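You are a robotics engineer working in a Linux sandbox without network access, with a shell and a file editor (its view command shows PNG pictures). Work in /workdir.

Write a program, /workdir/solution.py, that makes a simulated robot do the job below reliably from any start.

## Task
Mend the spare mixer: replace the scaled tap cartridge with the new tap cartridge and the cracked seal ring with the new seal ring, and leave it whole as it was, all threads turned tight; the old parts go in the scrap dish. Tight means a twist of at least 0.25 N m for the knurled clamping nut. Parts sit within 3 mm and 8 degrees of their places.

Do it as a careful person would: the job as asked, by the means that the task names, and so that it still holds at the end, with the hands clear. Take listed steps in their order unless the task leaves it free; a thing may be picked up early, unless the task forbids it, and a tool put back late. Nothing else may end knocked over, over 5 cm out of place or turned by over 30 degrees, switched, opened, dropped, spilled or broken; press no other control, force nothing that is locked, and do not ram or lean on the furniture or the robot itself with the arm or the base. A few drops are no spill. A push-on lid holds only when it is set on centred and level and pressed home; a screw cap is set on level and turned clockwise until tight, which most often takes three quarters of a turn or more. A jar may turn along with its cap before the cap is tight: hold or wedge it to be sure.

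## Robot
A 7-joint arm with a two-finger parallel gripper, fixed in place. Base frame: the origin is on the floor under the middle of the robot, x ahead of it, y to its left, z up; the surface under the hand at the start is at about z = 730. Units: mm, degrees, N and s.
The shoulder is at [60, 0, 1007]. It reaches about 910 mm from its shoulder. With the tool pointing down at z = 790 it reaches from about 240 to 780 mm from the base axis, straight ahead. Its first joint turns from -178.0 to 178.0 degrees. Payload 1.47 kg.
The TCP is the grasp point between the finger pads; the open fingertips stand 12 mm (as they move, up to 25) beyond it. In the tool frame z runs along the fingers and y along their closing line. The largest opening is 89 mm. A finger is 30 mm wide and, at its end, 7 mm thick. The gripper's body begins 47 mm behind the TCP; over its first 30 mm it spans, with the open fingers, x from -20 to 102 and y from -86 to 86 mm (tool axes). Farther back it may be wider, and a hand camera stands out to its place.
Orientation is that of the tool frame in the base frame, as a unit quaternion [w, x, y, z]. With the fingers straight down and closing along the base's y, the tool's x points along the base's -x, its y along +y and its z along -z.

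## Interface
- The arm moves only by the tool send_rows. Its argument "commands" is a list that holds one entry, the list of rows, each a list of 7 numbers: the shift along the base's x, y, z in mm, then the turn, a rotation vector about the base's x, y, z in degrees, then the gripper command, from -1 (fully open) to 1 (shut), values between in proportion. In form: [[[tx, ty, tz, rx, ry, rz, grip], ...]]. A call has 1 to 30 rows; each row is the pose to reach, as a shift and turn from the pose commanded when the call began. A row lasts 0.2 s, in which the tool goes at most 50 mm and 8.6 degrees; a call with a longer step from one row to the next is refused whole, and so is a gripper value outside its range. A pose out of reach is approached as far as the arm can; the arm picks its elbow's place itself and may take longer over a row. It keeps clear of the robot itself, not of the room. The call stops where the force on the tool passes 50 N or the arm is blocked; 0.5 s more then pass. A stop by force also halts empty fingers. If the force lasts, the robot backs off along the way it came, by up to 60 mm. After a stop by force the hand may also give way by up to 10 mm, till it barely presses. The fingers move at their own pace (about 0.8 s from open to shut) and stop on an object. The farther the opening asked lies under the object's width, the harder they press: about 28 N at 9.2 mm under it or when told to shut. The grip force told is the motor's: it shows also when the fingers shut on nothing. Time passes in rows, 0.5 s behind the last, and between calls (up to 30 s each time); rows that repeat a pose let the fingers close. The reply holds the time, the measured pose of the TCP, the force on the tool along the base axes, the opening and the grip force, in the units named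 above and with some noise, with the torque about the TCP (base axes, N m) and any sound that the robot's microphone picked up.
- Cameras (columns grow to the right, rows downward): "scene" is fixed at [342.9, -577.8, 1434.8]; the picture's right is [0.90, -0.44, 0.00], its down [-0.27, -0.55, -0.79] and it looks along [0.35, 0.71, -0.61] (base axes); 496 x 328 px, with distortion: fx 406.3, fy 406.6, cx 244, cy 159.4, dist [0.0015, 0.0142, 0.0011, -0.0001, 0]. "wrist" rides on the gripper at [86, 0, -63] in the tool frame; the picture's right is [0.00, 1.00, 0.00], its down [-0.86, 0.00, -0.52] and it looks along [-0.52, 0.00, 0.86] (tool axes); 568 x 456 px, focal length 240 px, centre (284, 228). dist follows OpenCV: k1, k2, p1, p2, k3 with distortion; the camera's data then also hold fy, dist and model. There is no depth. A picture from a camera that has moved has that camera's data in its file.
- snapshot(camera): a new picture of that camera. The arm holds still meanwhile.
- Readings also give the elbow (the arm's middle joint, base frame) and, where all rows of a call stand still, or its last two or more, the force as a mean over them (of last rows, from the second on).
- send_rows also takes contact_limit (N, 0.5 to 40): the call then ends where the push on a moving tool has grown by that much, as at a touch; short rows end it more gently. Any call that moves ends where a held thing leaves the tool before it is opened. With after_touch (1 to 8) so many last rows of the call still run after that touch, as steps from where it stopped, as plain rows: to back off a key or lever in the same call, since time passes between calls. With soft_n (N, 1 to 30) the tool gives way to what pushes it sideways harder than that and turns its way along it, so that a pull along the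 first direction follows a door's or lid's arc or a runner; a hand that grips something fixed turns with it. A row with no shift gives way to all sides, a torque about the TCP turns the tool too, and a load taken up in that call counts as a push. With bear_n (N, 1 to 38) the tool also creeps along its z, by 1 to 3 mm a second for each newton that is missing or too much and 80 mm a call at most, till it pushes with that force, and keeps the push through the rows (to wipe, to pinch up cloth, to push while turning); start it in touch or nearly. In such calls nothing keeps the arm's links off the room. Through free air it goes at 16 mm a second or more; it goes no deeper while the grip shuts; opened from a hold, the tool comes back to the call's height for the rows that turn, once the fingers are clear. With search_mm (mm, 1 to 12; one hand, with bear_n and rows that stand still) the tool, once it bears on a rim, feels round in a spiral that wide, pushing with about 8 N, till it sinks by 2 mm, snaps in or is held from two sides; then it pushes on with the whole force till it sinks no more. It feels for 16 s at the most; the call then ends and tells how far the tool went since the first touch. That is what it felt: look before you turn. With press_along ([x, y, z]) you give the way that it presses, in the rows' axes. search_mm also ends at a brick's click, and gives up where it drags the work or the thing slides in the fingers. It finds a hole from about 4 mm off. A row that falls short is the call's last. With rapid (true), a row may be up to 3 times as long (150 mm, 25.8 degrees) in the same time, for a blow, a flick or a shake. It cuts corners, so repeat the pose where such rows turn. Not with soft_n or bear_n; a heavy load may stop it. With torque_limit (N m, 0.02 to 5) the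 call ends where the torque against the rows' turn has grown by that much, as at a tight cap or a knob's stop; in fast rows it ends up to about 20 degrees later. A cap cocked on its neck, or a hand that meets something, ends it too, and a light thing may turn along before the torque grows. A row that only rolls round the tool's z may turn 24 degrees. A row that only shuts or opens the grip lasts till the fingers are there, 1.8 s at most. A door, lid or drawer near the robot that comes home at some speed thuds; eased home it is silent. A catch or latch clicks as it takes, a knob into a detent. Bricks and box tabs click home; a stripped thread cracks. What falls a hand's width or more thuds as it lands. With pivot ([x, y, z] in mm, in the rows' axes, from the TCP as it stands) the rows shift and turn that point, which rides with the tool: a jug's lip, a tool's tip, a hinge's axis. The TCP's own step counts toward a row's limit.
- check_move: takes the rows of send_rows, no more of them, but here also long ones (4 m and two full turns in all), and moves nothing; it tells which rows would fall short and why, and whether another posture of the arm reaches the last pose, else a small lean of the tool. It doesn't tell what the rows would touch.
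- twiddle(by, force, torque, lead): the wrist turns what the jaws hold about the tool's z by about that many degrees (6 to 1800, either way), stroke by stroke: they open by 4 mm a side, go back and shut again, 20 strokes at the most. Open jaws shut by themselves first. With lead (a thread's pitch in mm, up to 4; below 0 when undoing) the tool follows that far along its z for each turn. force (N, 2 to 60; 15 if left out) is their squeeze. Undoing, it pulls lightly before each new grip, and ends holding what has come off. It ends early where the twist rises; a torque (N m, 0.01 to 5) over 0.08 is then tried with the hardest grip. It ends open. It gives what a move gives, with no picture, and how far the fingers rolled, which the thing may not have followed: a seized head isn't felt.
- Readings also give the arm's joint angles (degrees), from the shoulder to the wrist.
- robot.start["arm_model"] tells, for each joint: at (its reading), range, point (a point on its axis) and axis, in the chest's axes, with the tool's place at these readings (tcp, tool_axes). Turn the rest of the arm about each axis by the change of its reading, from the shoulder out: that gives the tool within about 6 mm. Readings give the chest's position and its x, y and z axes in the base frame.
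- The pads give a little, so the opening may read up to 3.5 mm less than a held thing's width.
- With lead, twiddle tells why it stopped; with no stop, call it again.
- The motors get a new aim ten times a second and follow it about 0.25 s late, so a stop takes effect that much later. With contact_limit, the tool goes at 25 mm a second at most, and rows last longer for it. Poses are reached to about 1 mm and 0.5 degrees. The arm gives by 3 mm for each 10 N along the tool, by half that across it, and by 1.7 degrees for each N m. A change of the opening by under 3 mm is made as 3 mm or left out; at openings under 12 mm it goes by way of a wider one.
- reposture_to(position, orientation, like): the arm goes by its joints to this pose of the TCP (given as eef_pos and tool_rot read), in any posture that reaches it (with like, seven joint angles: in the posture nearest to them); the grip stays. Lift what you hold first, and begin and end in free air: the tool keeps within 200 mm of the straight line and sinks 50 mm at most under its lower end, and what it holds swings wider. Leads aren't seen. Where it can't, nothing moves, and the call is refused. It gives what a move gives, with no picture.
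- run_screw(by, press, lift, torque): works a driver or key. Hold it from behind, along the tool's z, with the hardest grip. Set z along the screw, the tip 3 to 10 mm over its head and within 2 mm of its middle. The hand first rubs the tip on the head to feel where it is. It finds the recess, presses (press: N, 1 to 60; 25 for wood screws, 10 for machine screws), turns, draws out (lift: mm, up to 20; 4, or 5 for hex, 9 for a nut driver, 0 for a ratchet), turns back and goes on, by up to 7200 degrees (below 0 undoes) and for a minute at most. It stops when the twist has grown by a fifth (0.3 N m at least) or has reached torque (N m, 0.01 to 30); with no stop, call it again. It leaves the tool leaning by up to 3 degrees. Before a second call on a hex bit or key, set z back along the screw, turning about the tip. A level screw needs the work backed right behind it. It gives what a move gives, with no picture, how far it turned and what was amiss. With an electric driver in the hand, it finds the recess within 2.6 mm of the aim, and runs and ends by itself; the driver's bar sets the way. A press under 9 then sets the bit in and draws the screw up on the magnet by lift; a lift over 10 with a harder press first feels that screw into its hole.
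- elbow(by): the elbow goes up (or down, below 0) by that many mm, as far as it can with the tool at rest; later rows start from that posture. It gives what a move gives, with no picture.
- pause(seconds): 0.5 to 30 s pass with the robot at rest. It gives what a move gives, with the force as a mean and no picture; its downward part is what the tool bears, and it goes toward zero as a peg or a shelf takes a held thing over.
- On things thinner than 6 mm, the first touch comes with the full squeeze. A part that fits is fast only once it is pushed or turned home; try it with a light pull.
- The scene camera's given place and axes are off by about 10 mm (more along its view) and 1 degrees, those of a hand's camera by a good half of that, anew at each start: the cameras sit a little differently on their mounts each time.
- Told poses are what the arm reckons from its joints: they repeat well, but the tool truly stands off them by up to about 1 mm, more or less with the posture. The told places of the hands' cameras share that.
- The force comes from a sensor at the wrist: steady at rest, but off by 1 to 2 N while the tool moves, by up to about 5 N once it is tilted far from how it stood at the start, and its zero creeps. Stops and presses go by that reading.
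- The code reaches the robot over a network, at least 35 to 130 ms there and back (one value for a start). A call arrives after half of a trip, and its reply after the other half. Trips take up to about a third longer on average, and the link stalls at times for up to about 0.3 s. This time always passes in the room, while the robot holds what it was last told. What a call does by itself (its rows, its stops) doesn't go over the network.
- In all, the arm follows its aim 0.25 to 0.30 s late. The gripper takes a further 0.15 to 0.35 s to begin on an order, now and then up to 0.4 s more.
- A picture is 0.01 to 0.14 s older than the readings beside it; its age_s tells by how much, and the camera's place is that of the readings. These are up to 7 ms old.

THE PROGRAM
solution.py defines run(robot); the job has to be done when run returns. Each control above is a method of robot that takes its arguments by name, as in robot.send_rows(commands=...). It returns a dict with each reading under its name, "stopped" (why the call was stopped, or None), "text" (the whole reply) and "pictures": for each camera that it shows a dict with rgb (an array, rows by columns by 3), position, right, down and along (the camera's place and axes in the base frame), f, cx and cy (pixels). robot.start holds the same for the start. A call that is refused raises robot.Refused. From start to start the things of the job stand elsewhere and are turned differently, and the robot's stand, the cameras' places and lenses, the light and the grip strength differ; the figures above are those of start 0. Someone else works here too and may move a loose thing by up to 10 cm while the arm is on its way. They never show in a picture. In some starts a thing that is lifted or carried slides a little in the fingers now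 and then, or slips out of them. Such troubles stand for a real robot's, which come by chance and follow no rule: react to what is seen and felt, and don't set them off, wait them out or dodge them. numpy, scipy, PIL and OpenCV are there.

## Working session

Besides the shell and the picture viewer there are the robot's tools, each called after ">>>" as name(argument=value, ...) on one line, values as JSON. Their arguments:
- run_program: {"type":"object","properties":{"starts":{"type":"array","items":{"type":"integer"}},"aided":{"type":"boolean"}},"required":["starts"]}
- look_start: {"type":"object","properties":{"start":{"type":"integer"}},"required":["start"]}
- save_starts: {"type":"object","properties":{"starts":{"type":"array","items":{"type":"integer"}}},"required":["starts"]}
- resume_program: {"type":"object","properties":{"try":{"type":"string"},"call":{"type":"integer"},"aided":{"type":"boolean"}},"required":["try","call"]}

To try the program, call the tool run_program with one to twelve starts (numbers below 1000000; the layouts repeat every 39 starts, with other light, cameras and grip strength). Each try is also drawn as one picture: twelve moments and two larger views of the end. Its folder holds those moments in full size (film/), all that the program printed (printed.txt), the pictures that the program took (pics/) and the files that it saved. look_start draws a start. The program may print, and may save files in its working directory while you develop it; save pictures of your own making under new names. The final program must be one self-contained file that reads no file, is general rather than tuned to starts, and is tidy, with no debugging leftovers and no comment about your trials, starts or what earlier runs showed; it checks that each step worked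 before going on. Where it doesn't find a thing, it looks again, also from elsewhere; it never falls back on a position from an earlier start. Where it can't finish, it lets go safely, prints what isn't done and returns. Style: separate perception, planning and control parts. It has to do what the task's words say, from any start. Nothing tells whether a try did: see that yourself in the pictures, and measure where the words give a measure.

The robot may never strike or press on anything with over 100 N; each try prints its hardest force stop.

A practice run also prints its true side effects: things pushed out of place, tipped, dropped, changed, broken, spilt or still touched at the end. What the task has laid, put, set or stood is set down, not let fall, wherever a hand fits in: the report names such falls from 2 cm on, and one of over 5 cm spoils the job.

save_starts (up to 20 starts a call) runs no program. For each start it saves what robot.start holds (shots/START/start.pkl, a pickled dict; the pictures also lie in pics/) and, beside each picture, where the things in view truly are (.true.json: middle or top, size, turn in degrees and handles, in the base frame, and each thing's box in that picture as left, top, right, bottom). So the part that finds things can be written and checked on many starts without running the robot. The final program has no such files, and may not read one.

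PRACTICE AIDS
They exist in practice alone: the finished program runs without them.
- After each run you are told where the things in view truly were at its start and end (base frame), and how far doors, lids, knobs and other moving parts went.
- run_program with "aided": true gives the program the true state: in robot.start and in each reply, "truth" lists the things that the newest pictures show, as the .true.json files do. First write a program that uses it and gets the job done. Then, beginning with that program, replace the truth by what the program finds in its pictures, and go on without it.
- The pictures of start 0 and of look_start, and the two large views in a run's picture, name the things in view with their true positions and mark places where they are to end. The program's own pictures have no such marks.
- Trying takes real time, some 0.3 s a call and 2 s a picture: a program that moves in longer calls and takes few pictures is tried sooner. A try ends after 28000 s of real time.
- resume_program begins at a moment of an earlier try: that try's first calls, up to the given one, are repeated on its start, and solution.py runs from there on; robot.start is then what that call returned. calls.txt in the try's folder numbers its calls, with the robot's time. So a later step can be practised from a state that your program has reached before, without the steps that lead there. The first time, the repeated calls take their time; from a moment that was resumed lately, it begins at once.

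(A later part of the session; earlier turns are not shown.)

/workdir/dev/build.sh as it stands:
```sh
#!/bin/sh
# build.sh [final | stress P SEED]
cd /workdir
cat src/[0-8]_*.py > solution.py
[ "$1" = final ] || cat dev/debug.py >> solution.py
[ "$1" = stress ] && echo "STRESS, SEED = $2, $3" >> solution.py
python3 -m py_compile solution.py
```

```bash
cd /workdir; dev/build.sh; cat dev/debug.py; cat dev/sum.sh
```

```text
# ---------------- development overlay ----------------
import pickle, time, traceback
STRESS, SEED, CAP = 0, 0, 1000
np.set_printoptions(precision=1, suppress=True, linewidth=220)
NAMES = {"handle": "tap handle", "dome cover": "dome cover", "clamping nut": "knurled clamping nut", "cracked ring": "cracked seal ring",
         "new ring": "new seal ring", "scaled cartridge": "scaled tap cartridge", "new cartridge": "new tap cartridge", "scrap dish": "scrap dish"}
DBG = dict(calls=0, truth={}, pics=0, depth=0, log=[], t0=time.process_time())
TRACE = open('trace.txt', 'w')
def say(*a): print(f"{DBG['calls']:4d}", " " * DBG['depth'], *a, file=TRACE, flush=True)
class Spy:
    def __init__(s, r):
        s.r, s.start, s.Refused = r, r.start, r.Refused
        s.see(r.start); s.rng = np.random.default_rng(int(np.asarray(r.start['pictures']['wrist']['rgb']).sum()) + SEED)
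    def see(s, reply):
        if reply.get('pictures'):
            DBG['truth'] = {t['name']: t for t in reply.get('truth') or []}
    def __getattr__(s, name):
        def call(**k):
            if DBG['calls'] > CAP: raise SystemExit
            load = 'job' in DBG and DBG['job'].fitter.load
            if (STRESS and name == 'send_rows' and load and not set(k) - {'commands'} and k['commands'][0][0][6] == 1
                    and np.linalg.norm(k['commands'][0][-1][:3]) > 10 and s.rng.random() < STRESS and DBG.get('drops', 0) < 5):
                DBG['drops'] = DBG.get('drops', 0) + 1
                rows = k['commands'][0]; rows = rows[:s.rng.integers(1, len(rows) + 1)]
                w = s.r.send_rows(commands=[rows])['width']
                s.r.send_rows(commands=[[[0] * 6 + [1 - 2 * (w + 7) / 89]] * 3])
                reply = dict(s.r.send_rows(commands=[[[0] * 6 + [1]] * 2])); DBG['calls'] += 3
                reply['stopped'] = 'left the tool'; say('INDUCED DROP', [t.name for t in load], np.array(reply['eef_pos']), 'w', reply['width'])
                return reply
            reply = getattr(s.r, name)(**k); DBG['calls'] += 1; s.see(reply)
            if name != 'snapshot':
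                ex = [l.split('; the commanded')[0].replace('the force on the tool changed by as much as was asked', 'touch') for l in reply['text'].split('\n') if l.split(':')[0] not in ('time_s', 'eef_pos', 'tool_rot', 'contact_force', 'wrist_torque', 'width', 'gripper_force', 'elbow', 'chest position', 'chest axes', 'joint angles', 'mean force', 'stops so far') and not l.startswith('joints allow')]
                if ex: say('  *', name, {a: b for a, b in k.items() if a != 'commands'}, np.array(reply['eef_pos']), 'F', np.array(reply['contact_force']), 'w', reply['width'], 'j7 %.0f' % reply['joint angles'][6], ' | '.join(ex)[:200])
            return reply
        return call
def truth_of(thing):
    for n, t in DBG['truth'].items():
        if n == NAMES.get(thing.name) or (thing.name == 'clamping nut' and 'nut' in n): return t
def versus(thing, pose):
    if pose is None: return 'none'
    mid = apply(pose, thing.centre); s = f"{mid} yaw {heading(pose[:3, 0]):.0f} tilt {tilt_of(pose):.0f}"
    t = truth_of(thing)
    if t:
        c = np.array(t.get('centre', t.get('top'))); e = mid - c
        if thing.name == 'scrap dish': e[2] = 0
        s += f" | err {e} truth yaw {t['yaw']:.0f} tilt {t.get('tilt')}" + (' BADEST' if np.linalg.norm(e) > 3 else '')
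    return s
def trace(cls, name, after=None, before=None):
    old = getattr(cls, name)
    def new(self, *a, **k):
        if before is not False: say(name, *[x.name for x in a if isinstance(x, Thing)])
        DBG['depth'] += 1
        try: r = old(self, *a, **k)
        except Trouble as e:
            if not getattr(e, 'told', 0): say('TROUBLE', type(e).__name__, e, 'at', self.arm.tool[:3, 3], 'w', self.arm.width); e.told = 1
            raise
        finally: DBG['depth'] -= 1
        if after: after(self, r, *a)
        return r
    setattr(cls, name, new)
def wrapf(name, after):
    old = globals()[name]
    def new(*a, **k):
        t = time.process_time(); r = old(*a, **k); after(r, time.process_time() - t, *a); return r
    globals()[name] = new
_view = Camera.view
def view(self, picture, tool, opening, load=()):
    v = _view(self, picture, tool, opening, load); v.index = DBG['calls']
    w = DBG['job'].world
    DBG['log'].append(dict(call=DBG['calls'], tool=tool, opening=opening, mount=self.mount, table=self.table_colour, load=[(t.name, h) for t, h in load],
                           poses={t.name: t.pose for t in w.things}, truth=DBG['truth']))
    pickle.dump(DBG['log'], open('log.pkl', 'wb'))
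    return v
Camera.view = view
SC = []
wrapf('poses_on_table', lambda r, t, *a: SC.append('%.2f' % best_of(r).score))
def said_locate(r, t, thing, views, world, *a):
    say('locate', thing.name, [v.index for v in views], '/'.join(SC), versus(thing, r and r.pose), '%.1fs' % t); SC.clear()
wrapf('locate', said_locate)
wrapf('search_card', lambda r, t, *a: (say('card', SC, apply(r[0], (62.8, 0, 134)), '%.0f' % heading(r[0][:3, 0]), '%.1fs' % t), SC.clear()))
wrapf('ring_on', lambda r, t, c, ring, perches, expected, views, o: say('ring on', ring.name, [v.index for v in views], '%.2f' % r.score, 'dir %.0f exp' % heading(r.pose[:3, 2]), expected and round(expected), 'z %.0f' % (r.pose - c)[2, 3], versus(ring, r.pose)))
wrapf('pose_on_mixer', lambda r, t, part, yaw, views, w: say('on mixer', part.name, [v.index for v in views], '%.2f' % r.score, versus(part, r.pose).replace('BADEST', 'bad'), '%.1fs' % t))
wrapf('held_pose', lambda r, t, part, tool, hold, view, others: say('hold', 'SLID %s' % (inverse(tool) @ r.pose - hold)[:3, 3] if apart(r.pose, tool @ hold) > 0.01 else 'kept', '%.2f' % r.score, versus(part, r.pose)))
wrapf('ring_is_seated', lambda r, t, *a: say('ring seated', r, [(n[:3], np.array(x['centre']), x['tilt']) for n, x in DBG['truth'].items() if 'ring' in n and x['centre'][2] > 800]))
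wrapf('keyed_pose', lambda r, t, c, views, o: say('rib %.2f at %.0f' % (r.score, heading(r.pose[:3, 0])), len(views)))
wrapf('shoving', lambda r, t, *a: say('shoving', r and (r[1][:3, 3], (r[-1] - r[1])[:3, 3], round(lean_of(r[1]))), '%.1fs' % t))
wrapf('transfer', lambda r, t, *a: say('transfer', None if r is None else f"w {r[0].width} lean {lean_of(r[1]):.0f} roll {posture(r[1]).roll:.0f}", '%.1fs' % t))
trace(Fitter, 'survey', lambda s, r: say('mixer', s.world.mixer.pose[:3, 3], '%.1f' % heading(s.world.mixer.pose[:3, 0]), 'mount', s.camera.mount[:3, 3]))
trace(Fitter, 'grasp', lambda s, r, *a: say(' held w', s.arm.width, s.arm.tool[:3, 3], 'lean %.0f j7 %.0f/%.0f' % (lean_of(s.arm.tool), s.arm.roll, posture(s.arm.tool).roll)))
trace(Fitter, 'find_rib', lambda s, r, c: say(' rib', versus(c, c.pose)))
trace(Fitter, 'lower_onto', lambda s, r, tool, *a: say(' lowered', r, (s.arm.tool - tool)[:3, 3]))
for n in ('take', 'put', 'found_on_cartridge', 'found_by_mixer', 'lead_down', 'review', 'set_on', 'let_go', 'hop_down', 'shove'): trace(Fitter, n)
trace(Fitter, 'key_in', lambda s, r, *a: say(' keyed', (s.arm.tool - a[0])[:3, 3]))
trace(Fitter, 'confirmed', lambda s, r, t, seen: seen and (say(' confirmed', r, '/'.join(SC), versus(t, t.pose if r else None)), SC.clear()), before=False)
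trace(Job, 'tighten', lambda s, r: say(' turned', round(r)))
for n in ('go', 'find'): trace(Fitter, n, before=False)
for n in ('take_off', 'take_out_old_parts', 'scrap_old_parts', 'insert', 'fit_ring', 'fit_nut', 'press_on', 'check_dish', 'check_mixer', 'stand_back', 'shift_aside', 'scrap'): trace(Job, n)
_init = Job.__init__
def init(self, robot):
    DBG['job'] = self; _init(self, robot)
Job.__init__ = init
_run = run
def run(robot):
    try: _run(Spy(robot))
    except SystemExit: print('Not done: CAP')
    except Exception: print('CRASH', traceback.format_exc()[-600:]); say('CRASH', traceback.format_exc())
    import resource
    say('cpu %.0f s, mem %.0f MB' % (time.process_time() - DBG['t0'], resource.getrusage(resource.RUSAGE_SELF).ru_maxrss / 1024))
#!/bin/sh
# sum.sh RUN [width] [lines]: short account of each try
for d in /workdir/runs/$1_*; do echo "== $(basename $d) $(tail -1 $d/trace.txt | awk '{print $1, "calls"}') $(grep -hE 'Not done|mended' $d/printed.txt | cut -c1-200)"; grep -E "TROUBLE|BADEST|CRASH|Error|INDUCED|thud|SLID|force on the tool passed|blocked|Refused|heard.*crack|keyed|on mixer|confirmed|shift_aside|lowered False|review" $d/trace.txt | sed -E 's/ +/ /g' | cut -c1-${2:-170} | head -${3:-25}; done
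```

```bash
cd /workdir; cat src/0_head.py src/1_geometry.py src/2_shapes.py
```

```text
"""Mend a mixer tap: strip it, renew its cartridge and seal ring, and put it together again.

The parts of this file: geometry, the things, perception, planning, control, the skills that join
those three, and the job.  Units are mm, degrees, N and N m.  A pose is a 4 x 4 matrix in the
robot's base frame.
"""
import contextlib
import copy
import itertools
import re
from collections import namedtuple

import cv2
import numpy as np
from scipy.spatial.transform import Rotation


class Trouble(Exception):
    """A step did not work out."""


# =====================================================================================
# Geometry
# =====================================================================================

UP = np.array([0.0, 0.0, 1.0])


def wrap(angle):
    return (angle + 180.0) % 360.0 - 180.0


def unit(vector):
    vector = np.asarray(vector, float)
    return vector / np.maximum(np.linalg.norm(vector, axis=-1, keepdims=True), 1e-9)


def heading(vector):
    return float(np.degrees(np.arctan2(vector[1], vector[0])))


def level(angle):
    """The level unit vector with this heading."""
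    return np.array([np.cos(np.radians(angle)), np.sin(np.radians(angle)), 0.0])


def shift(x, y=0.0, z=0.0):
    pose = np.eye(4)
    pose[:3, 3] = x if np.ndim(x) else (x, y, z)
    return pose


def turn(x, y=0.0, z=0.0):
    """The pose that turns by this rotation vector."""
    pose = np.eye(4)
    pose[:3, :3] = cv2.Rodrigues(np.radians(np.array(x if np.ndim(x) else (x, y, z), float)))[0]
    return pose


def upright(x, y, z, yaw=0.0):
    return shift(x, y, z) @ turn(0, 0, yaw)


def inverse(pose):
    result = np.eye(4)
    result[:3, :3] = pose[:3, :3].T
    result[:3, 3] = -pose[:3, :3].T @ pose[:3, 3]
    return result


def apply(pose, points):
    return np.asarray(points, float) @ pose[:3, :3].T + pose[:3, 3]


def turn_between(start, end):
    """The rotation vector, in base axes, that turns one pose into the other."""
    return Rotation.from_matrix(end[:3, :3] @ start[:3, :3].T).as_rotvec(degrees=True)


def turned_about(pose, point, vector):
    return shift(point) @ turn(vector) @ shift(-np.asarray(point)) @ pose


def tilt_of(pose):
    return float(np.degrees(np.arccos(np.clip(pose[2, 2], -1.0, 1.0))))


def apart(one, other):
    return float(np.linalg.norm(one[:3, 3] - other[:3, 3]))


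def is_near(one, other, distance, angle):
    return apart(one, other) < distance and np.linalg.norm(turn_between(one, other)) < angle


class Lathe:
    """A solid of revolution about its z axis, from a closed outline of (radius, z) corners."""

    CELL = 0.25

    def __init__(self, outline, rims=(), flanks=(), bends=(), pose=None):
        """Rims list the corners that show as edges; flanks and bends the sides and rounded corners
        that do so where the sight grazes them."""
        self.outline = np.array(outline, float)
        self.rims, self.flanks, self.bends = rims, flanks, bends
        self.pose = np.eye(4) if pose is None else pose
        self.radius = self.outline[:, 0].max()
        self.low, self.high = self.outline[:, 1].min(), self.outline[:, 1].max()
        self.middle = np.array([0, 0, (self.low + self.high) / 2, 1])
        self.reach = np.hypot(self.radius, (self.high - self.low) / 2)
        both = np.vstack([self.outline, self.outline[::-1] * (-1, 1)]) - (0, self.low)
        cells = np.round(both / self.CELL).astype(np.int32) + 4
        solid = np.zeros((cells[:, 1].max() + 5, cells[:, 0].max() + 5), np.uint8)
        count = len(self.outline)
        cv2.fillPoly(solid, [cells[:count]], 1)
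        cv2.fillPoly(solid, [cells[count:]], 1)
        self.solid = cv2.erode(solid, np.ones((5, 5), np.uint8)) > 0

    def edges(self, eye, step):
        points, tangents = [np.empty((0, 3))], [np.empty((0, 3))]
        for index in (*self.rims, *self.bends):
            radius, z = self.outline[index]
            angle = np.linspace(0, 2 * np.pi, max(12, int(2 * np.pi * radius / step)), False)
            if index in self.bends:
                outward = eye[0] * np.cos(angle) + eye[1] * np.sin(angle) - radius
                before, after = (rise * outward - widening * (eye[2] - z)
                                 for widening, rise in np.diff(self.outline[index - 1:index + 2], axis=0))
                angle = angle[before * after < 0]
            cos, sin = np.cos(angle), np.sin(angle)
            points.append(np.c_[radius * cos, radius * sin, 0 * cos + z])
            tangents.append(np.c_[-sin, cos, 0 * cos])
        for index in self.flanks:
            (r0, z0), (r1, z1) = self.outline[index], self.outline[index + 1]
            grazing = (r0 + (r1 - r0) / (z1 - z0) * (eye[2] - z0)) / max(np.hypot(*eye[:2]), 1e-6)
            if abs(grazing) < 0.98:
                for side in (-1, 1):
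                    out = level(heading(eye) + side * np.degrees(np.arccos(grazing)))
                    line = sample_line(out * r0 + UP * z0, out * r1 + UP * z1, step)
                    points.append(line[0])
                    tangents.append(line[1])
        return np.vstack(points), np.vstack(tangents)

    def hides(self, points, eye):
        reach = np.array([self.radius, self.radius])
        near, far = crossing(points, eye, np.r_[-reach, self.low], np.r_[reach, self.high])
        hidden = far > near
        share = near[hidden, None] + (far - near)[hidden, None] * np.linspace(0.01, 0.99, 36)
        spots = points[hidden, None] + (eye - points[hidden])[:, None] * share[..., None]
        column = np.round(np.hypot(spots[..., 0], spots[..., 1]) / self.CELL).astype(int) + 4
        row = np.round((spots[..., 2] - self.low) / self.CELL).astype(int) + 4
        hidden[hidden] = self.solid[row, np.minimum(column, self.solid.shape[1] - 1)].any(axis=1)
        return hidden

    def distance(self, points):
        """The distance to the cylinder that holds the solid, below zero inside."""
        side = np.hypot(points[:, 0], points[:, 1]) - self.radius
        end = np.maximum(self.low - points[:, 2], points[:, 2] - self.high)
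        return np.hypot(side.clip(0), end.clip(0)) + np.maximum(side, end).clip(None, 0)

    def skin(self, step):
        """Points all over the cylinder that holds the solid."""
        angle = np.linspace(0, 2 * np.pi, int(2 * np.pi * self.radius / step) + 4, False)
        return np.array([(self.radius * np.cos(a), self.radius * np.sin(a), z)
                         for z in spread_over(self.low, self.high, step) for a in angle])


class Block:
    """A box between two corners; of its edges, those of the named kinds show."""

    def __init__(self, low, high, shown=("top", "sides", "foot"), pose=None):
        self.low, self.high = np.minimum(low, high) * 1.0, np.maximum(low, high) * 1.0
        self.middle, self.reach = np.r_[(self.low + self.high) / 2, 1], np.linalg.norm(self.high - self.low) / 2
        self.shown = shown
        self.pose = np.eye(4) if pose is None else pose

    def edges(self, eye, step):
        (x0, y0, z0), (x1, y1, z1) = self.low, self.high
        corners = [(x0, y0), (x1, y0), (x1, y1), (x0, y1), (x0, y0)]
        lines = [(np.empty((0, 3)), np.empty((0, 3)))]
        for one, other in zip(corners, corners[1:]):
            ends = {"top": ((*one, z1), (*other, z1)), "foot": ((*one, z0), (*other, z0)),
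                    "sides": ((*one, z0), (*one, z1))}
            lines += [sample_line(*ends[kind], step) for kind in self.shown]
        return np.vstack([line[0] for line in lines]), np.vstack([line[1] for line in lines])

    def hides(self, points, eye):
        near, far = crossing(points, eye, self.low + 0.3, self.high - 0.3)
        return far > near

    def distance(self, points):
        outside = np.maximum(self.low - points, points - self.high)
        return np.linalg.norm(outside.clip(0), axis=1) + outside.max(axis=1).clip(None, 0)

    def skin(self, step):
        axes = [spread_over(low, high, step) for low, high in zip(self.low, self.high)]
        points = np.stack(np.meshgrid(*axes), axis=-1).reshape(-1, 3)
        return points[((points == self.low) | (points == self.high)).any(axis=1)]


def spread_over(low, high, step):
    return np.linspace(low, high, int(np.ceil((high - low) / step)) + 1)


def placed(shape, pose):
    solids = [copy.copy(solid) for solid in shape]
    for solid in solids:
        solid.pose = pose @ solid.pose
    return solids


def circles(*outline):
    """Points round the z axis at each radius and height."""
    return np.array([radius * level(angle) + UP * z for radius, z in outline for angle in range(0, 360, 20)])


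def lattice(xs, ys, zs):
    return np.array(list(itertools.product(xs, ys, zs)), float)


def skin_of(shape, step):
    return np.vstack([apply(solid.pose, solid.skin(step)) for solid in shape])


def sample_line(start, end, step):
    """Evenly spread points of a line, and its direction at each."""
    start, end = np.array(start, float), np.array(end, float)
    count = int(round(np.linalg.norm(end - start) / step))
    share = (np.arange(count) + 0.5) / max(count, 1)
    return start + share[:, None] * (end - start), np.tile(unit(end - start), (count, 1))


def crossing(points, eye, low, high):
    """Where the sight lines from the points (0) to the eye (1) enter and leave a box."""
    ray = eye - points
    ray = np.where(np.abs(ray) < 1e-9, 1e-9, ray)
    one, other = (low - points) / ray, (high - points) / ray
    return (np.maximum(np.minimum(one, other).max(axis=1), 0.0),
            np.minimum(np.maximum(one, other).min(axis=1), 1.0))


def hidden_by(things, points, eye):
    """Which points the eye can't see behind the things, each a shape with its pose."""
    hidden = np.zeros(len(points), bool)
    solids = [(solid, pose @ solid.pose) for shape, pose in things for solid in shape]
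    if solids:
        middles = np.array([pose @ solid.middle for solid, pose in solids])[:, :3] - eye
        misses = (middles ** 2).sum(axis=1) - (unit(points - eye) @ middles.T) ** 2
        for index in np.flatnonzero((misses < [solid.reach ** 2 for solid, _ in solids]).any(axis=0)):
            solid, back = solids[index][0], inverse(solids[index][1])
            hidden[~hidden] = solid.hides(apply(back, points[~hidden]), apply(back, eye))
    return hidden


def visible_edges(shape, pose, eye, step, others=()):
    """Points on a shape's edges that the eye sees, and their directions, in the shape's frame."""
    points, tangents = [], []
    for solid in shape:
        spots, along = solid.edges(apply(inverse(pose @ solid.pose), eye), step)
        points.append(apply(solid.pose, spots))
        tangents.append(along @ solid.pose[:3, :3].T)
    points, tangents = np.vstack(points), np.vstack(tangents)
    seen = ~hidden_by([(shape, pose), *others], apply(pose, points), eye)
    return points[seen], tangents[seen]


# =====================================================================================
# The things: a part's frame lies in the middle of its underside, x towards the spout
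# =====================================================================================

TABLE = 730.0
WORK_RADIUS = 540.0
DISH_FLOOR = 4.0
NECK_TOP = 118.0
SHOULDER = 38.0
THREAD_PITCH = 1.5
CARD_LEAN = 26.8
SHOULDER_AT = np.array([60.0, 0.0, 1007.0])


def rod(radius, length, pose, **edges):
    return Lathe([(0, 0), (radius, 0), (radius, length), (0, length)], pose=pose, **edges)


def mixer_shape():
    solids = [Block((-47.5, -40, 35), (47.5, 40, 38.6), ("top",)),
              rod(26.2, 7, shift(0, 0, 39), rims=(2,)),
              rod(22, 56, shift(0, 0, 46)),
              Lathe([(0, 102), (20, 102), (20, NECK_TOP), (18, NECK_TOP), (18, 103), (0, 103)], (3,)),
              rod(10.5, 146, shift(12, 0, 70.5) @ turn(0, 77, 0), flanks=(1,)),
              rod(13, 44, shift(167, 0, 69))]
    for side in (-1, 1):
        solids += [Block((44 * side, -40, 0), (47.5 * side, 40, 38.6), ("sides", "foot")),
                   Block((47.5 * side, -12.2, 0), (70 * side, 12.2, 1.8), ("top",))]
    return solids


def handle_shape():
    dots = [rod(2.7, 1, shift(4, side, 25), rims=(2,)) for side in (-6, 6)]
    return [Lathe([(0, 0), (21.9, 0), (21.9, 19), (21, 24.6), (12, 25.5), (0, 25.5)], (1, 3), (1,)),
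            Block((20, -7, 17.5), (99, 7, 23.3), ("top", "foot")),
            Block((-4.7, -4.7, 0), (4.7, 4.7, 5), ("foot",)), *dots]


def dome_shape():
    return [Lathe([(25, 0), (26.6, 0), (26.6, 24), (25, 32), (21.5, 38), (15, 41), (13.5, 41),
                   (13.5, 30), (23.5, 29), (23.5, 5)], (0, 1, 6, 7), (1, 2, 3), (2, 3, 4, 5))]


def nut_shape():
    return [Lathe([(20, 0), (23.4, 0), (23.3, 23), (12.6, 23), (12.6, 20), (20, 20)], (0, 1, 2, 3, 4), (1,))]


def cartridge_shape():
    """Body, neck, square stem, and last the rib that keys it."""
    return [rod(17.3, SHOULDER, np.eye(4), rims=(1, 2), flanks=(1,)),
            rod(12, 12, shift(0, 0, SHOULDER), rims=(1, 2), flanks=(1,)),
            Block((-4.5, -4.5, 50), (4.5, 4.5, 68), ("top", "sides")),
            Block((-2.7, -19.3, 19), (2.7, -17, SHOULDER))]


def ring_shape():
    return [Lathe([(20.4, 0), (23.6, 0), (23.6, 8), (20.4, 8)], (0, 1, 2, 3), (1,))]


def dish_shape():
    solids = [Block((-80, -60, 0), (80, 60, DISH_FLOOR), ())]
    for side in (-1, 1):
        solids += [Block((-80, 57.5 * side, 0), (80, 60 * side, 27.5), ("top",)),
                   Block((77.5 * side, -60, 0), (80 * side, 60, 27.5), ("top",))]
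    return solids


def card_shape():
    """The instruction card: its frame lies in the middle of its lower edge, x towards its back."""
    lean = turn(0, CARD_LEAN, 0)
    return [Block((0, -210, 0), (0.7, 210, 297), pose=lean),
            Block((0, -201, 9), (0.7, 201, 288), pose=lean),
            Block((0.7, -205, 30), (60, 205, 290), (), lean)]


def fingertip(opening):
    """How far the fingertips stand beyond the TCP."""
    return float(np.interp(opening, (0, 20, 35, 45, 55, 70, 89), (24.2, 25.1, 24.4, 23.5, 21.9, 18.7, 12)))


def finger_shape(opening):
    half, tip = opening / 2, fingertip(opening)
    return [Block((-15, side * half, tip - near), (15, side * (half + thickness), tip - far))
            for side in (-1, 1) for thickness, near, far in ((7, 0, 11), (14, 11, tip + 47))]


def palm_shape(opening):
    """The hand behind its fingers: body, side plate, wrist, and the knuckles at this opening."""
    knuckle, depth = 53 + 0.4 * opening, -42 - 0.33 * opening
    return [Block((-25, -54, -47), (32, 54, -85)), Block((-37, -53, -85), (38, 53, -190)),
            Block((-58, -40, -85), (-33, 40, -123)), rod(42, 100, shift(0, 0, -290)),
            *(Block((-8, side * inner, depth + low), (8, side * outer, depth - 12))
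              for side in (-1, 1)
              for inner, outer, low in ((opening / 2, knuckle - 18, 28), (45, knuckle, 8)))]


def blind_shape(opening):
    """What hides the scene from the hand's camera, with some to spare round the knuckles."""
    depth = -42 - 0.33 * opening
    return finger_shape(opening) + [Block((-12, side * opening / 2, depth + 38), (12, side * 130, depth - 12))
                                    for side in (-1, 1)] + palm_shape(opening)[:1]


def camera_shape():
    return [Block((76, -16, -66), (112, 16, -103)), Block((38, -6, -90), (80, 6, -130))]


# How the fingers take a part: the opening in the hold and on the way in, the height over its
# underside of upright fingertips and of a slanting pinch, the hand's turns about its axis, the
# slants in which it can be fitted and those in which it can be moved at all, how far beside its
# axis the hand is, how near the fingers come to the floor, how steep their closing line may get,
# and the frame in the part for which all this holds.
SLANTS = (30, -30, 45, -45)
ANY_SLANT = tuple(range(-165, 181, 15))
Grip = namedtuple("Grip", "width opening tips pinch spins fitting moving aside floor askew frame",
                  defaults=((0,), ANY_SLANT, 0.0, 2.0, 0.35, np.eye(4)))
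ALL_ROUND = tuple(range(0, 360, 15))
SIDES = (0, 90, 180, 270)


def within(span):
    """The hand's turns that bring the closing line so near to the part's y axis."""
    return tuple(spin for spin in ALL_ROUND if abs(wrap(2 * spin)) <= 2 * span)


def high_up(grip, tips):
    """A grip with the fingertips this high, which needs less room but serves only to move the part."""
    return grip._replace(tips=tips, fitting=(), moving=(0,))


HANDLE_GRIP = Grip(44, 64, 3, 12, within(30))
FACE_GRIPS = [Grip(25.2, 42, 26, 35, (0, 180), (), (0, 15, -15, 30, -30), askew=0.85,
                   frame=shift(0, 0, 12.7) @ turn(side, 0, 0) @ shift(0, 0, -21.9)) for side in (90, -90)]
DOME_GRIP = Grip(52.6, 72, 5.5, 16, ALL_ROUND)
NUT_GRIP = Grip(47, 64, 4.5, 12, ALL_ROUND)
BODY_GRIP = Grip(34.7, 54, 29, 24, tuple(spin + 90 for spin in within(45)))
STEM_GRIP = Grip(9.4, 26, 52, 59, SIDES, (0,), (0,))
ROUND_GRIP = Grip(47.4, 62, 1.5, 4, ALL_ROUND)
# An empty ring gives way, so it is taken by its wall.  A whole finger would wedge in its bore:
# the hand slants and dips only a corner in.
WALL_GRIP = Grip(5.6, 22, 0, 3, ALL_ROUND, (18, -18), (18, -18, *SLANTS), 20.7, 0.5)


# How a ring can rest round a standing cartridge: its tilt, how far aside and how high its middle is,
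# and how readily that is believed.  It is hooked on the shoulder or the rib, lies on the mixer's
# neck, or lies on the floor.
Perch = namedtuple("Perch", "tilt aside height odds")
HANGING = Perch(33, 4, 31.5, 1.0)
HOOKED = (HANGING, Perch(24, 3, 30, 0.9), Perch(17, 6, 38, 0.9), Perch(2, 8, 42, 0.9))
ON_NECK = (Perch(14, 2, 25, 0.9), Perch(0, 0, 30, 0.8))
ON_FLOOR = (Perch(0, 1.5, 4, 1.0),)


def perched(cartridge, direction, perch=HANGING):
    """The pose of a ring that hangs down from a cartridge in this direction."""
    return (upright(*cartridge[:3, 3], direction) @ shift(perch.aside, 0, perch.height)
            @ turn(0, perch.tilt, 0) @ shift(0, 0, -4))


def ring_height(ring, cartridge):
    """How far up a standing cartridge the top of a ring's bore is; None if the ring is not round it."""
    if ring.pose is None or cartridge.pose is None or tilt_of(cartridge.pose) > 20:
        return None
    middle = apply(inverse(cartridge.pose), ring.middle)
    return middle[2] + 20.4 * np.sin(np.radians(tilt_of(ring.pose))) if np.hypot(*middle[:2]) < 15 else None


class Thing:
    """Something on the table, with the pose that it is believed to have (None if unknown)."""

    def __init__(self, name, shape, colour, face=(), grips=(), seat=None, period=360, tumbles=(), poised=()):
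        """The face is a set of points that show the colour, and the seat is its height in the mixer.

        Its outline repeats with the period as it turns.  The tumbles are the turns that lay it in
        the other ways in which it can rest.  It is put down in those on its way to standing, unless
        it has to be poised in some other way, from which it rolls on.
        """
        self.name, self.shape, self.colour, self.face = name, shape, colour, face
        self.grips, self.seat = grips, seat
        self.skin = skin_of(shape, 8)
        self.centre = (self.skin.min(axis=0) + self.skin.max(axis=0)) / 2
        self.radius = float(np.linalg.norm(self.skin - self.centre, axis=1).max())
        self.round = all(isinstance(solid, Lathe) for solid in shape)
        self.period = 1 if self.round else period
        self.standing, *self.tumbled = (self.laid(turned) for turned in (np.eye(4), *tumbles))
        self.poised = [self.laid(turned) for turned in poised]
        self.rests = [self.standing, *(self.poised or self.tumbled)]
        self.pose = self.last_place = None

    def laid(self, turned):
        """Its pose over a point of the table when it is turned like this."""
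        pose = turned @ shift(0, 0, -self.centre[2])
        return shift(0, 0, -apply(pose, self.skin)[:, 2].min()) @ pose

    def yaws(self, pose):
        """The turns about the vertical in which it looks different when it lies like this."""
        if 10 < tilt_of(pose) < 170:
            return range(-180, 180, 12)
        return range(-(self.period // 20) * 10, (self.period + 1) // 2, 10)

    @property
    def middle(self):
        return apply(self.pose, self.centre)

    @property
    def points(self):
        return apply(self.pose, self.skin)


def gaps(points, things, limit):
    """Each point's distance to the nearest of the things, up to a limit."""
    gap = np.full(len(points), float(limit))
    for thing in things:
        near = np.flatnonzero(((points - thing.middle) ** 2).sum(axis=1) < (thing.radius + limit) ** 2)
        for solid in thing.shape if len(near) else ():
            local = apply(inverse(thing.pose @ solid.pose), points[near])
            gap[near] = np.minimum(gap[near], solid.distance(local))
    return gap


class World:
    """All that is known of the table and of what is on it."""

    def __init__(self):
        stand = lattice((-40, -32, 32, 40), (-32, -16, 0, 16, 32), (38.6,))
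        paper = apply(turn(0, CARD_LEAN, 0), lattice((0,), range(-195, 196, 30), (15, 50, 90)))
        tray = lattice(range(-66, 67, 22), range(-45, 46, 18), (DISH_FLOOR,))
        rubber = circles((22, 0), (23.6, 4), (22, 8))
        shell = circles((16, 40.6), (20, 38.7), (26.6, 20), (26.6, 8), (18, 29.3))
        on_side, on_head, on_rib = turn(0, 90, 0), turn(180, 0, 0), turn(-90, 0, 0) @ turn(0, 0, 150)
        on_lever, lever_up = ([turn(0, dip, 0) @ turn(side, 0, 0) for side in (90, -90)] for dip in (8.7, -60))
        keyed = dict(grips=[BODY_GRIP, STEM_GRIP], seat=92, period=90, tumbles=[on_rib])
        self.mixer = Thing("mixer", mixer_shape(), "blue", stand)
        self.card = Thing("card", card_shape(), "grey", paper)
        self.dish = Thing("scrap dish", dish_shape(), "red", tray, period=180)
        self.handle = Thing("handle", handle_shape(), "chrome", (),
                            [HANDLE_GRIP, high_up(HANDLE_GRIP, 12), *FACE_GRIPS], 146,
                            tumbles=[*on_lever, on_head], poised=[turn(42, 0, 0), turn(-42, 0, 0), *lever_up])
        self.dome = Thing("dome cover", dome_shape(), "chrome", shell,
                          [DOME_GRIP, high_up(DOME_GRIP, 16)], 104, tumbles=[on_side, on_head])
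        self.nut = Thing("clamping nut", nut_shape(), "brass", circles((23.4, 12), (18, 23)),
                         [NUT_GRIP, high_up(NUT_GRIP, 13)], 111, tumbles=[on_side, on_head])
        self.old_cartridge = Thing("scaled cartridge", cartridge_shape(), "mottled",
                                   circles((17.3, 12), (17.3, 30), (15, SHOULDER), (12, 45), (6, 50)), **keyed)
        self.new_cartridge = Thing("new cartridge", cartridge_shape(), "blue",
                                   circles((17.3, 30), (15, SHOULDER)), **keyed)
        self.old_ring = Thing("cracked ring", ring_shape(), "plain", (), [WALL_GRIP], 102)
        self.new_ring = Thing("new ring", ring_shape(), "dark", rubber, [WALL_GRIP], 102)
        self.things = list(vars(self).values())
        outer = [solid for part in (self.dome, self.handle)
                 for solid in placed(part.shape, shift(0, 0, part.seat))]
        self.whole = Thing("whole mixer", mixer_shape() + outer, "blue", stand)
        self.astray = set()
        self.mistakes = []

    def assembled_at(self, pose):
        self.mixer.pose = pose
        for part in (self.handle, self.dome, self.nut, self.old_ring, self.old_cartridge):
            self.note_seated(part)

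    def note_seated(self, part):
        part.pose = None
        self.place(part, self.seat(part))

    def place(self, thing, pose):
        """Note where a thing is.  It has turned no more than it must have; a dish takes its contents along."""
        if thing.pose is not None and max(tilt_of(pose), tilt_of(thing.pose)) < 45:
            turned = wrap(heading(pose[:3, 0]) - heading(thing.pose[:3, 0]))
            pose = pose @ turn(0, 0, -thing.period * round(turned / thing.period))
        if thing is self.dish and thing.pose is not None:
            for part in filter(self.in_dish, self.known(thing)):
                self.place(part, pose @ inverse(thing.pose) @ part.pose)
        thing.pose, thing.last_place = pose, apply(pose, thing.centre)
        self.astray.discard(thing)

    def doubt(self, part, pose):
        """Note that a part has to be looked for, which was last at this pose."""
        self.place(part, pose)
        self.astray.add(part)

    def partner(self, ring):
        """The cartridge that a ring goes with; None for other things."""
        return {self.old_ring: self.old_cartridge, self.new_ring: self.new_cartridge}.get(ring)

    def known(self, *left_out):
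        return [thing for thing in self.things if thing.pose is not None and thing not in left_out]

    def around(self, *left_out):
        """The shapes and poses of the other things."""
        return [(thing.shape, thing.pose) for thing in self.known(*left_out)]

    def seat(self, part):
        return self.mixer.pose @ shift(0, 0, part.seat)

    def is_seated(self, part):
        return part.pose is not None and apart(part.pose, self.seat(part)) < 4 and tilt_of(part.pose) < 8

    def off_axis(self, point):
        """The level distance from the mixer's axis."""
        return float(np.linalg.norm((point - self.mixer.pose[:3, 3])[:2]))

    def on_mixer(self, thing):
        if thing is self.mixer or thing.pose is None:
            return thing is self.mixer
        return self.off_axis(thing.pose[:3, 3]) < 40 and thing.pose[2, 3] > TABLE + 80

    def stack(self):
        """The mixer and the parts that are on it."""
        return [thing for thing in self.known() if self.on_mixer(thing)]

    def loose(self):
        return [thing for thing in self.known(self.card) if not self.on_mixer(thing)]

    def in_dish(self, thing):
        return thing.pose is not None and self.within_dish(thing.middle) > 3 and thing.middle[2] < TABLE + 60

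    def within_dish(self, points):
        """How far inside the dish's walls the points are, seen from above."""
        if self.dish.pose is None:
            return np.full(np.shape(points)[:-1], -np.inf)
        return ((77.5, 57.5) - np.abs(apply(inverse(self.dish.pose), points)[..., :2])).min(axis=-1)

    def within_area(self, points):
        """How far the points are inside the work area: round the mixer, and about within reach."""
        reach = np.linalg.norm((points - SHOULDER_AT)[..., :2], axis=-1)
        inside = np.minimum(930 - reach, 2 * (reach - 215))
        if self.mixer.pose is None:
            return inside
        return np.minimum(inside, WORK_RADIUS - np.linalg.norm((points - self.mixer.pose[:3, 3])[..., :2], axis=-1))

    def floor_at(self, point):
        return TABLE + DISH_FLOOR * float(self.within_dish(point) > 0)

    def has_room(self, thing, pose):
        """Whether a thing can lie like this: on the table, not inside another, and not ruled out."""
        middle = apply(pose, thing.centre)
        if sum(other is thing and is_near(pose, false, 12, 15) for other, false in self.mistakes) > 1:
            return False
        rings, cartridges = (self.old_ring, self.new_ring), (self.old_cartridge, self.new_cartridge)
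        nested = rings if thing in cartridges else cartridges if thing in rings else ()
        others = [other for other in self.known(thing, *nested)
                  if not (thing is self.dish and self.in_dish(other))]
        return (self.within_area(middle) > (150 if thing is self.whole else 0)
                and gaps(apply(pose, thing.skin), others, 1).min() > -5 and gaps(middle[None], others, 1)[0] > -3)
```

>>> run_program(starts=[45,78,79,80,81,82,83,85], aided=true)

```text
start 45: the program ran to its end; ended at 807 s after 322 calls; force stops 0; side effects: none; picture: runs/051_start45/film.png
truly, at the start (base frame, mm): new tap cartridge middle [357.0, -355.0, 764.0], turned 110.0 degrees; new seal ring middle [433.0, -589.0, 734.0], turned 129.0 degrees; dome cover middle [440.0, -500.0, 854.0], turned -135.0 degrees; tap handle middle [412.0, -528.0, 889.0], turned -135.0 degrees; scrap dish top [251.0, -622.0, 734.0], turned -107.0 degrees
truly, at the end (base frame, mm): dome cover middle [440.0, -500.0, 854.0], turned -133.0 degrees; tap handle middle [413.0, -528.0, 889.0], turned -135.0 degrees; scaled tap cartridge middle [237.0, -631.0, 768.0], turned 72.0 degrees; cracked seal ring middle [238.0, -632.0, 738.0], turned 72.0 degrees; scrap dish top [251.0, -622.0, 734.0], turned -107.0 degrees; tap leaflet middle [536.0, -709.0, 863.0], turned -135.0 degrees; scrap dish middle [251.0, -622.0, 744.0], turned -107.0 degrees
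The mixer is mended.

start 78: the program ran to its end; ended at 1006 s after 400 calls; force stops 0; side effects: none; picture: runs/051_start78/film.png
truly, at the start (base frame, mm): new tap cartridge middle [674.0, 258.0, 764.0], turned 98.0 degrees; new seal ring middle [471.0, 36.0, 734.0], turned 53.0 degrees; dome cover middle [665.0, 57.0, 854.0], turned -90.0 degrees; tap handle middle [665.0, 18.0, 889.0], turned -90.0 degrees; scrap dish top [706.0, -168.0, 734.0], turned -92.0 degrees
truly, at the end (base frame, mm): dome cover middle [665.0, 57.0, 854.0], turned -90.0 degrees; tap handle middle [666.0, 19.0, 889.0], turned -89.0 degrees; scaled tap cartridge middle [679.0, -212.0, 768.0], turned -100.0 degrees; cracked seal ring middle [707.0, -167.0, 738.0], turned -94.0 degrees; scrap dish top [706.0, -168.0, 734.0], turned -92.0 degrees; tap leaflet middle [921.0, 2.0, 863.0], turned -87.0 degrees; scrap dish middle [706.0, -168.0, 744.0], turned -92.0 degrees
The mixer is mended.

start 79: the program ran to its end; ended at 718 s after 289 calls; force stops 0; side effects: none; picture: runs/051_start79/film.png
truly, at the start (base frame, mm): new tap cartridge middle [714.0, 239.0, 764.0], turned -175.0 degrees; new seal ring middle [506.0, 96.0, 734.0], turned 70.0 degrees; dome cover middle [615.0, 8.0, 854.0], turned -90.0 degrees; tap handle middle [615.0, -31.0, 889.0], turned -90.0 degrees; scrap dish top [632.0, -182.0, 734.0], turned -67.0 degrees
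truly, at the end (base frame, mm): new tap cartridge middle [614.0, 8.0, 856.0], turned -89.0 degrees; new seal ring middle [614.0, 8.0, 836.0], turned 139.0 degrees; knurled clamping nut middle [615.0, 8.0, 852.0], turned 94.0 degrees; dome cover middle [520.0, 229.0, 750.0], turned -61.0 degrees; tap handle middle [431.0, -62.0, 743.0], turned -150.0 degrees; scaled tap cartridge middle [641.0, -144.0, 768.0], turned -99.0 degrees; cracked seal ring middle [638.0, -194.0, 738.0], turned -155.0 degrees; scrap dish top [632.0, -182.0, 734.0], turned -67.0 degrees; scrap dish middle [632.0, -182.0, 744.0], turned -67.0 degrees; tap leaflet middle [862.0, -129.0, 863.0], turned -88.0 degrees
Not done: press the dome cover on (there is no place to look from); press the handle on; see that the old parts are in the scrap dish; see that the mixer is whole

start 80: the program ran to its end; ended at 661 s after 271 calls; force stops 0; side effects: none; picture: runs/051_start80/film.png
truly, at the start (base frame, mm): new tap cartridge middle [726.0, 219.0, 764.0], turned -176.0 degrees; new seal ring middle [470.0, 222.0, 734.0], turned -30.0 degrees; dome cover middle [615.0, 58.0, 854.0], turned -90.0 degrees; tap handle middle [615.0, 19.0, 889.0], turned -90.0 degrees; scrap dish top [630.0, -181.0, 734.0], turned -123.0 degrees
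truly, at the end (base frame, mm): dome cover middle [615.0, 58.0, 854.0], turned -89.0 degrees; tap handle middle [616.0, 19.0, 889.0], turned -89.0 degrees; scaled tap cartridge middle [621.0, -191.0, 768.0], turned 178.0 degrees; cracked seal ring middle [621.0, -193.0, 738.0], turned 177.0 degrees; scrap dish top [630.0, -181.0, 734.0], turned -123.0 degrees; tap leaflet middle [874.0, 28.0, 863.0], turned -90.0 degrees; scrap dish middle [630.0, -181.0, 744.0], turned -123.0 degrees
The mixer is mended.

start 81: the program ran to its end; ended at 657 s after 269 calls; force stops 0; side effects: none; picture: runs/051_start81/film.png
truly, at the start (base frame, mm): new tap cartridge middle [673.0, -97.0, 764.0], turned 35.0 degrees; new seal ring middle [739.0, 206.0, 734.0], turned 57.0 degrees; dome cover middle [615.0, 8.0, 854.0], turned -90.0 degrees; tap handle middle [615.0, -31.0, 889.0], turned -90.0 degrees; scrap dish top [521.0, -218.0, 734.0], turned -65.0 degrees; scrap dish middle [521.0, -218.0, 744.0], turned -65.0 degrees
truly, at the end (base frame, mm): dome cover middle [615.0, 8.0, 854.0], turned -88.0 degrees; tap handle middle [616.0, -31.0, 889.0], turned -89.0 degrees; scaled tap cartridge middle [524.0, -217.0, 768.0], turned 148.0 degrees; cracked seal ring middle [523.0, -217.0, 738.0], turned 145.0 degrees; scrap dish top [521.0, -218.0, 734.0], turned -65.0 degrees; tap leaflet middle [860.0, -64.0, 863.0], turned -86.0 degrees; scrap dish middle [521.0, -218.0, 744.0], turned -65.0 degrees
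The mixer is mended.

start 82: the program ran to its end; ended at 854 s after 340 calls; force stops 0; side effects: none; picture: runs/051_start82/film.png
truly, at the start (base frame, mm): new tap cartridge middle [520.0, 18.0, 764.0], turned 2.0 degrees; new seal ring middle [674.0, 190.0, 734.0], turned 96.0 degrees; dome cover middle [715.0, 58.0, 854.0], turned -90.0 degrees; tap handle middle [715.0, 19.0, 889.0], turned -90.0 degrees; scrap dish top [673.0, -128.0, 734.0], turned -66.0 degrees
truly, at the end (base frame, mm): dome cover middle [715.0, 58.0, 854.0], turned -89.0 degrees; tap handle middle [715.0, 19.0, 889.0], turned -89.0 degrees; scaled tap cartridge middle [681.0, -142.0, 768.0], turned 143.0 degrees; cracked seal ring middle [681.0, -142.0, 738.0], turned 142.0 degrees; scrap dish top [673.0, -128.0, 734.0], turned -66.0 degrees; scrap dish middle [673.0, -128.0, 744.0], turned -66.0 degrees; tap leaflet middle [936.0, 102.0, 863.0], turned -95.0 degrees
The mixer is mended.

start 83: the program ran to its end; ended at 669 s after 287 calls; force stops 0; side effects: none; picture: runs/051_start83/film.png
truly, at the start (base frame, mm): new tap cartridge middle [742.0, 158.0, 764.0], turned -40.0 degrees; new seal ring middle [479.0, 154.0, 734.0], turned -160.0 degrees; dome cover middle [715.0, 58.0, 854.0], turned -90.0 degrees; tap handle middle [715.0, 19.0, 889.0], turned -90.0 degrees; scrap dish top [702.0, -299.0, 734.0], turned -83.0 degrees
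truly, at the end (base frame, mm): dome cover middle [715.0, 58.0, 854.0], turned -89.0 degrees; tap handle middle [716.0, 19.0, 889.0], turned -89.0 degrees; scaled tap cartridge middle [704.0, -299.0, 768.0], turned 128.0 degrees; cracked seal ring middle [704.0, -299.0, 738.0], turned 128.0 degrees; scrap dish top [703.0, -300.0, 734.0], turned -83.0 degrees; tap leaflet middle [974.0, 9.0, 863.0], turned -89.0 degrees; scrap dish middle [703.0, -300.0, 744.0], turned -83.0 degrees
The mixer is mended.

start 85: the program ran to its end; ended at 633 s after 256 calls; force stops 0; side effects: none; picture: runs/051_start85/film.png
truly, at the start (base frame, mm): new tap cartridge middle [516.0, 390.0, 764.0], turned -7.0 degrees; new seal ring middle [539.0, 132.0, 734.0], turned 90.0 degrees; dome cover middle [665.0, 108.0, 854.0], turned -90.0 degrees; tap handle middle [665.0, 69.0, 889.0], turned -90.0 degrees; scrap dish top [660.0, -136.0, 734.0], turned -62.0 degrees
truly, at the end (base frame, mm): dome cover middle [665.0, 108.0, 854.0], turned -90.0 degrees; tap handle middle [665.0, 69.0, 889.0], turned -90.0 degrees; scaled tap cartridge middle [669.0, -149.0, 768.0], turned 150.0 degrees; cracked seal ring middle [669.0, -149.0, 738.0], turned 148.0 degrees; scrap dish top [660.0, -136.0, 734.0], turned -63.0 degrees; tap leaflet middle [822.0, 196.0, 863.0], turned -90.0 degrees; scrap dish middle [660.0, -136.0, 744.0], turned -63.0 degrees
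The mixer is mended.
```

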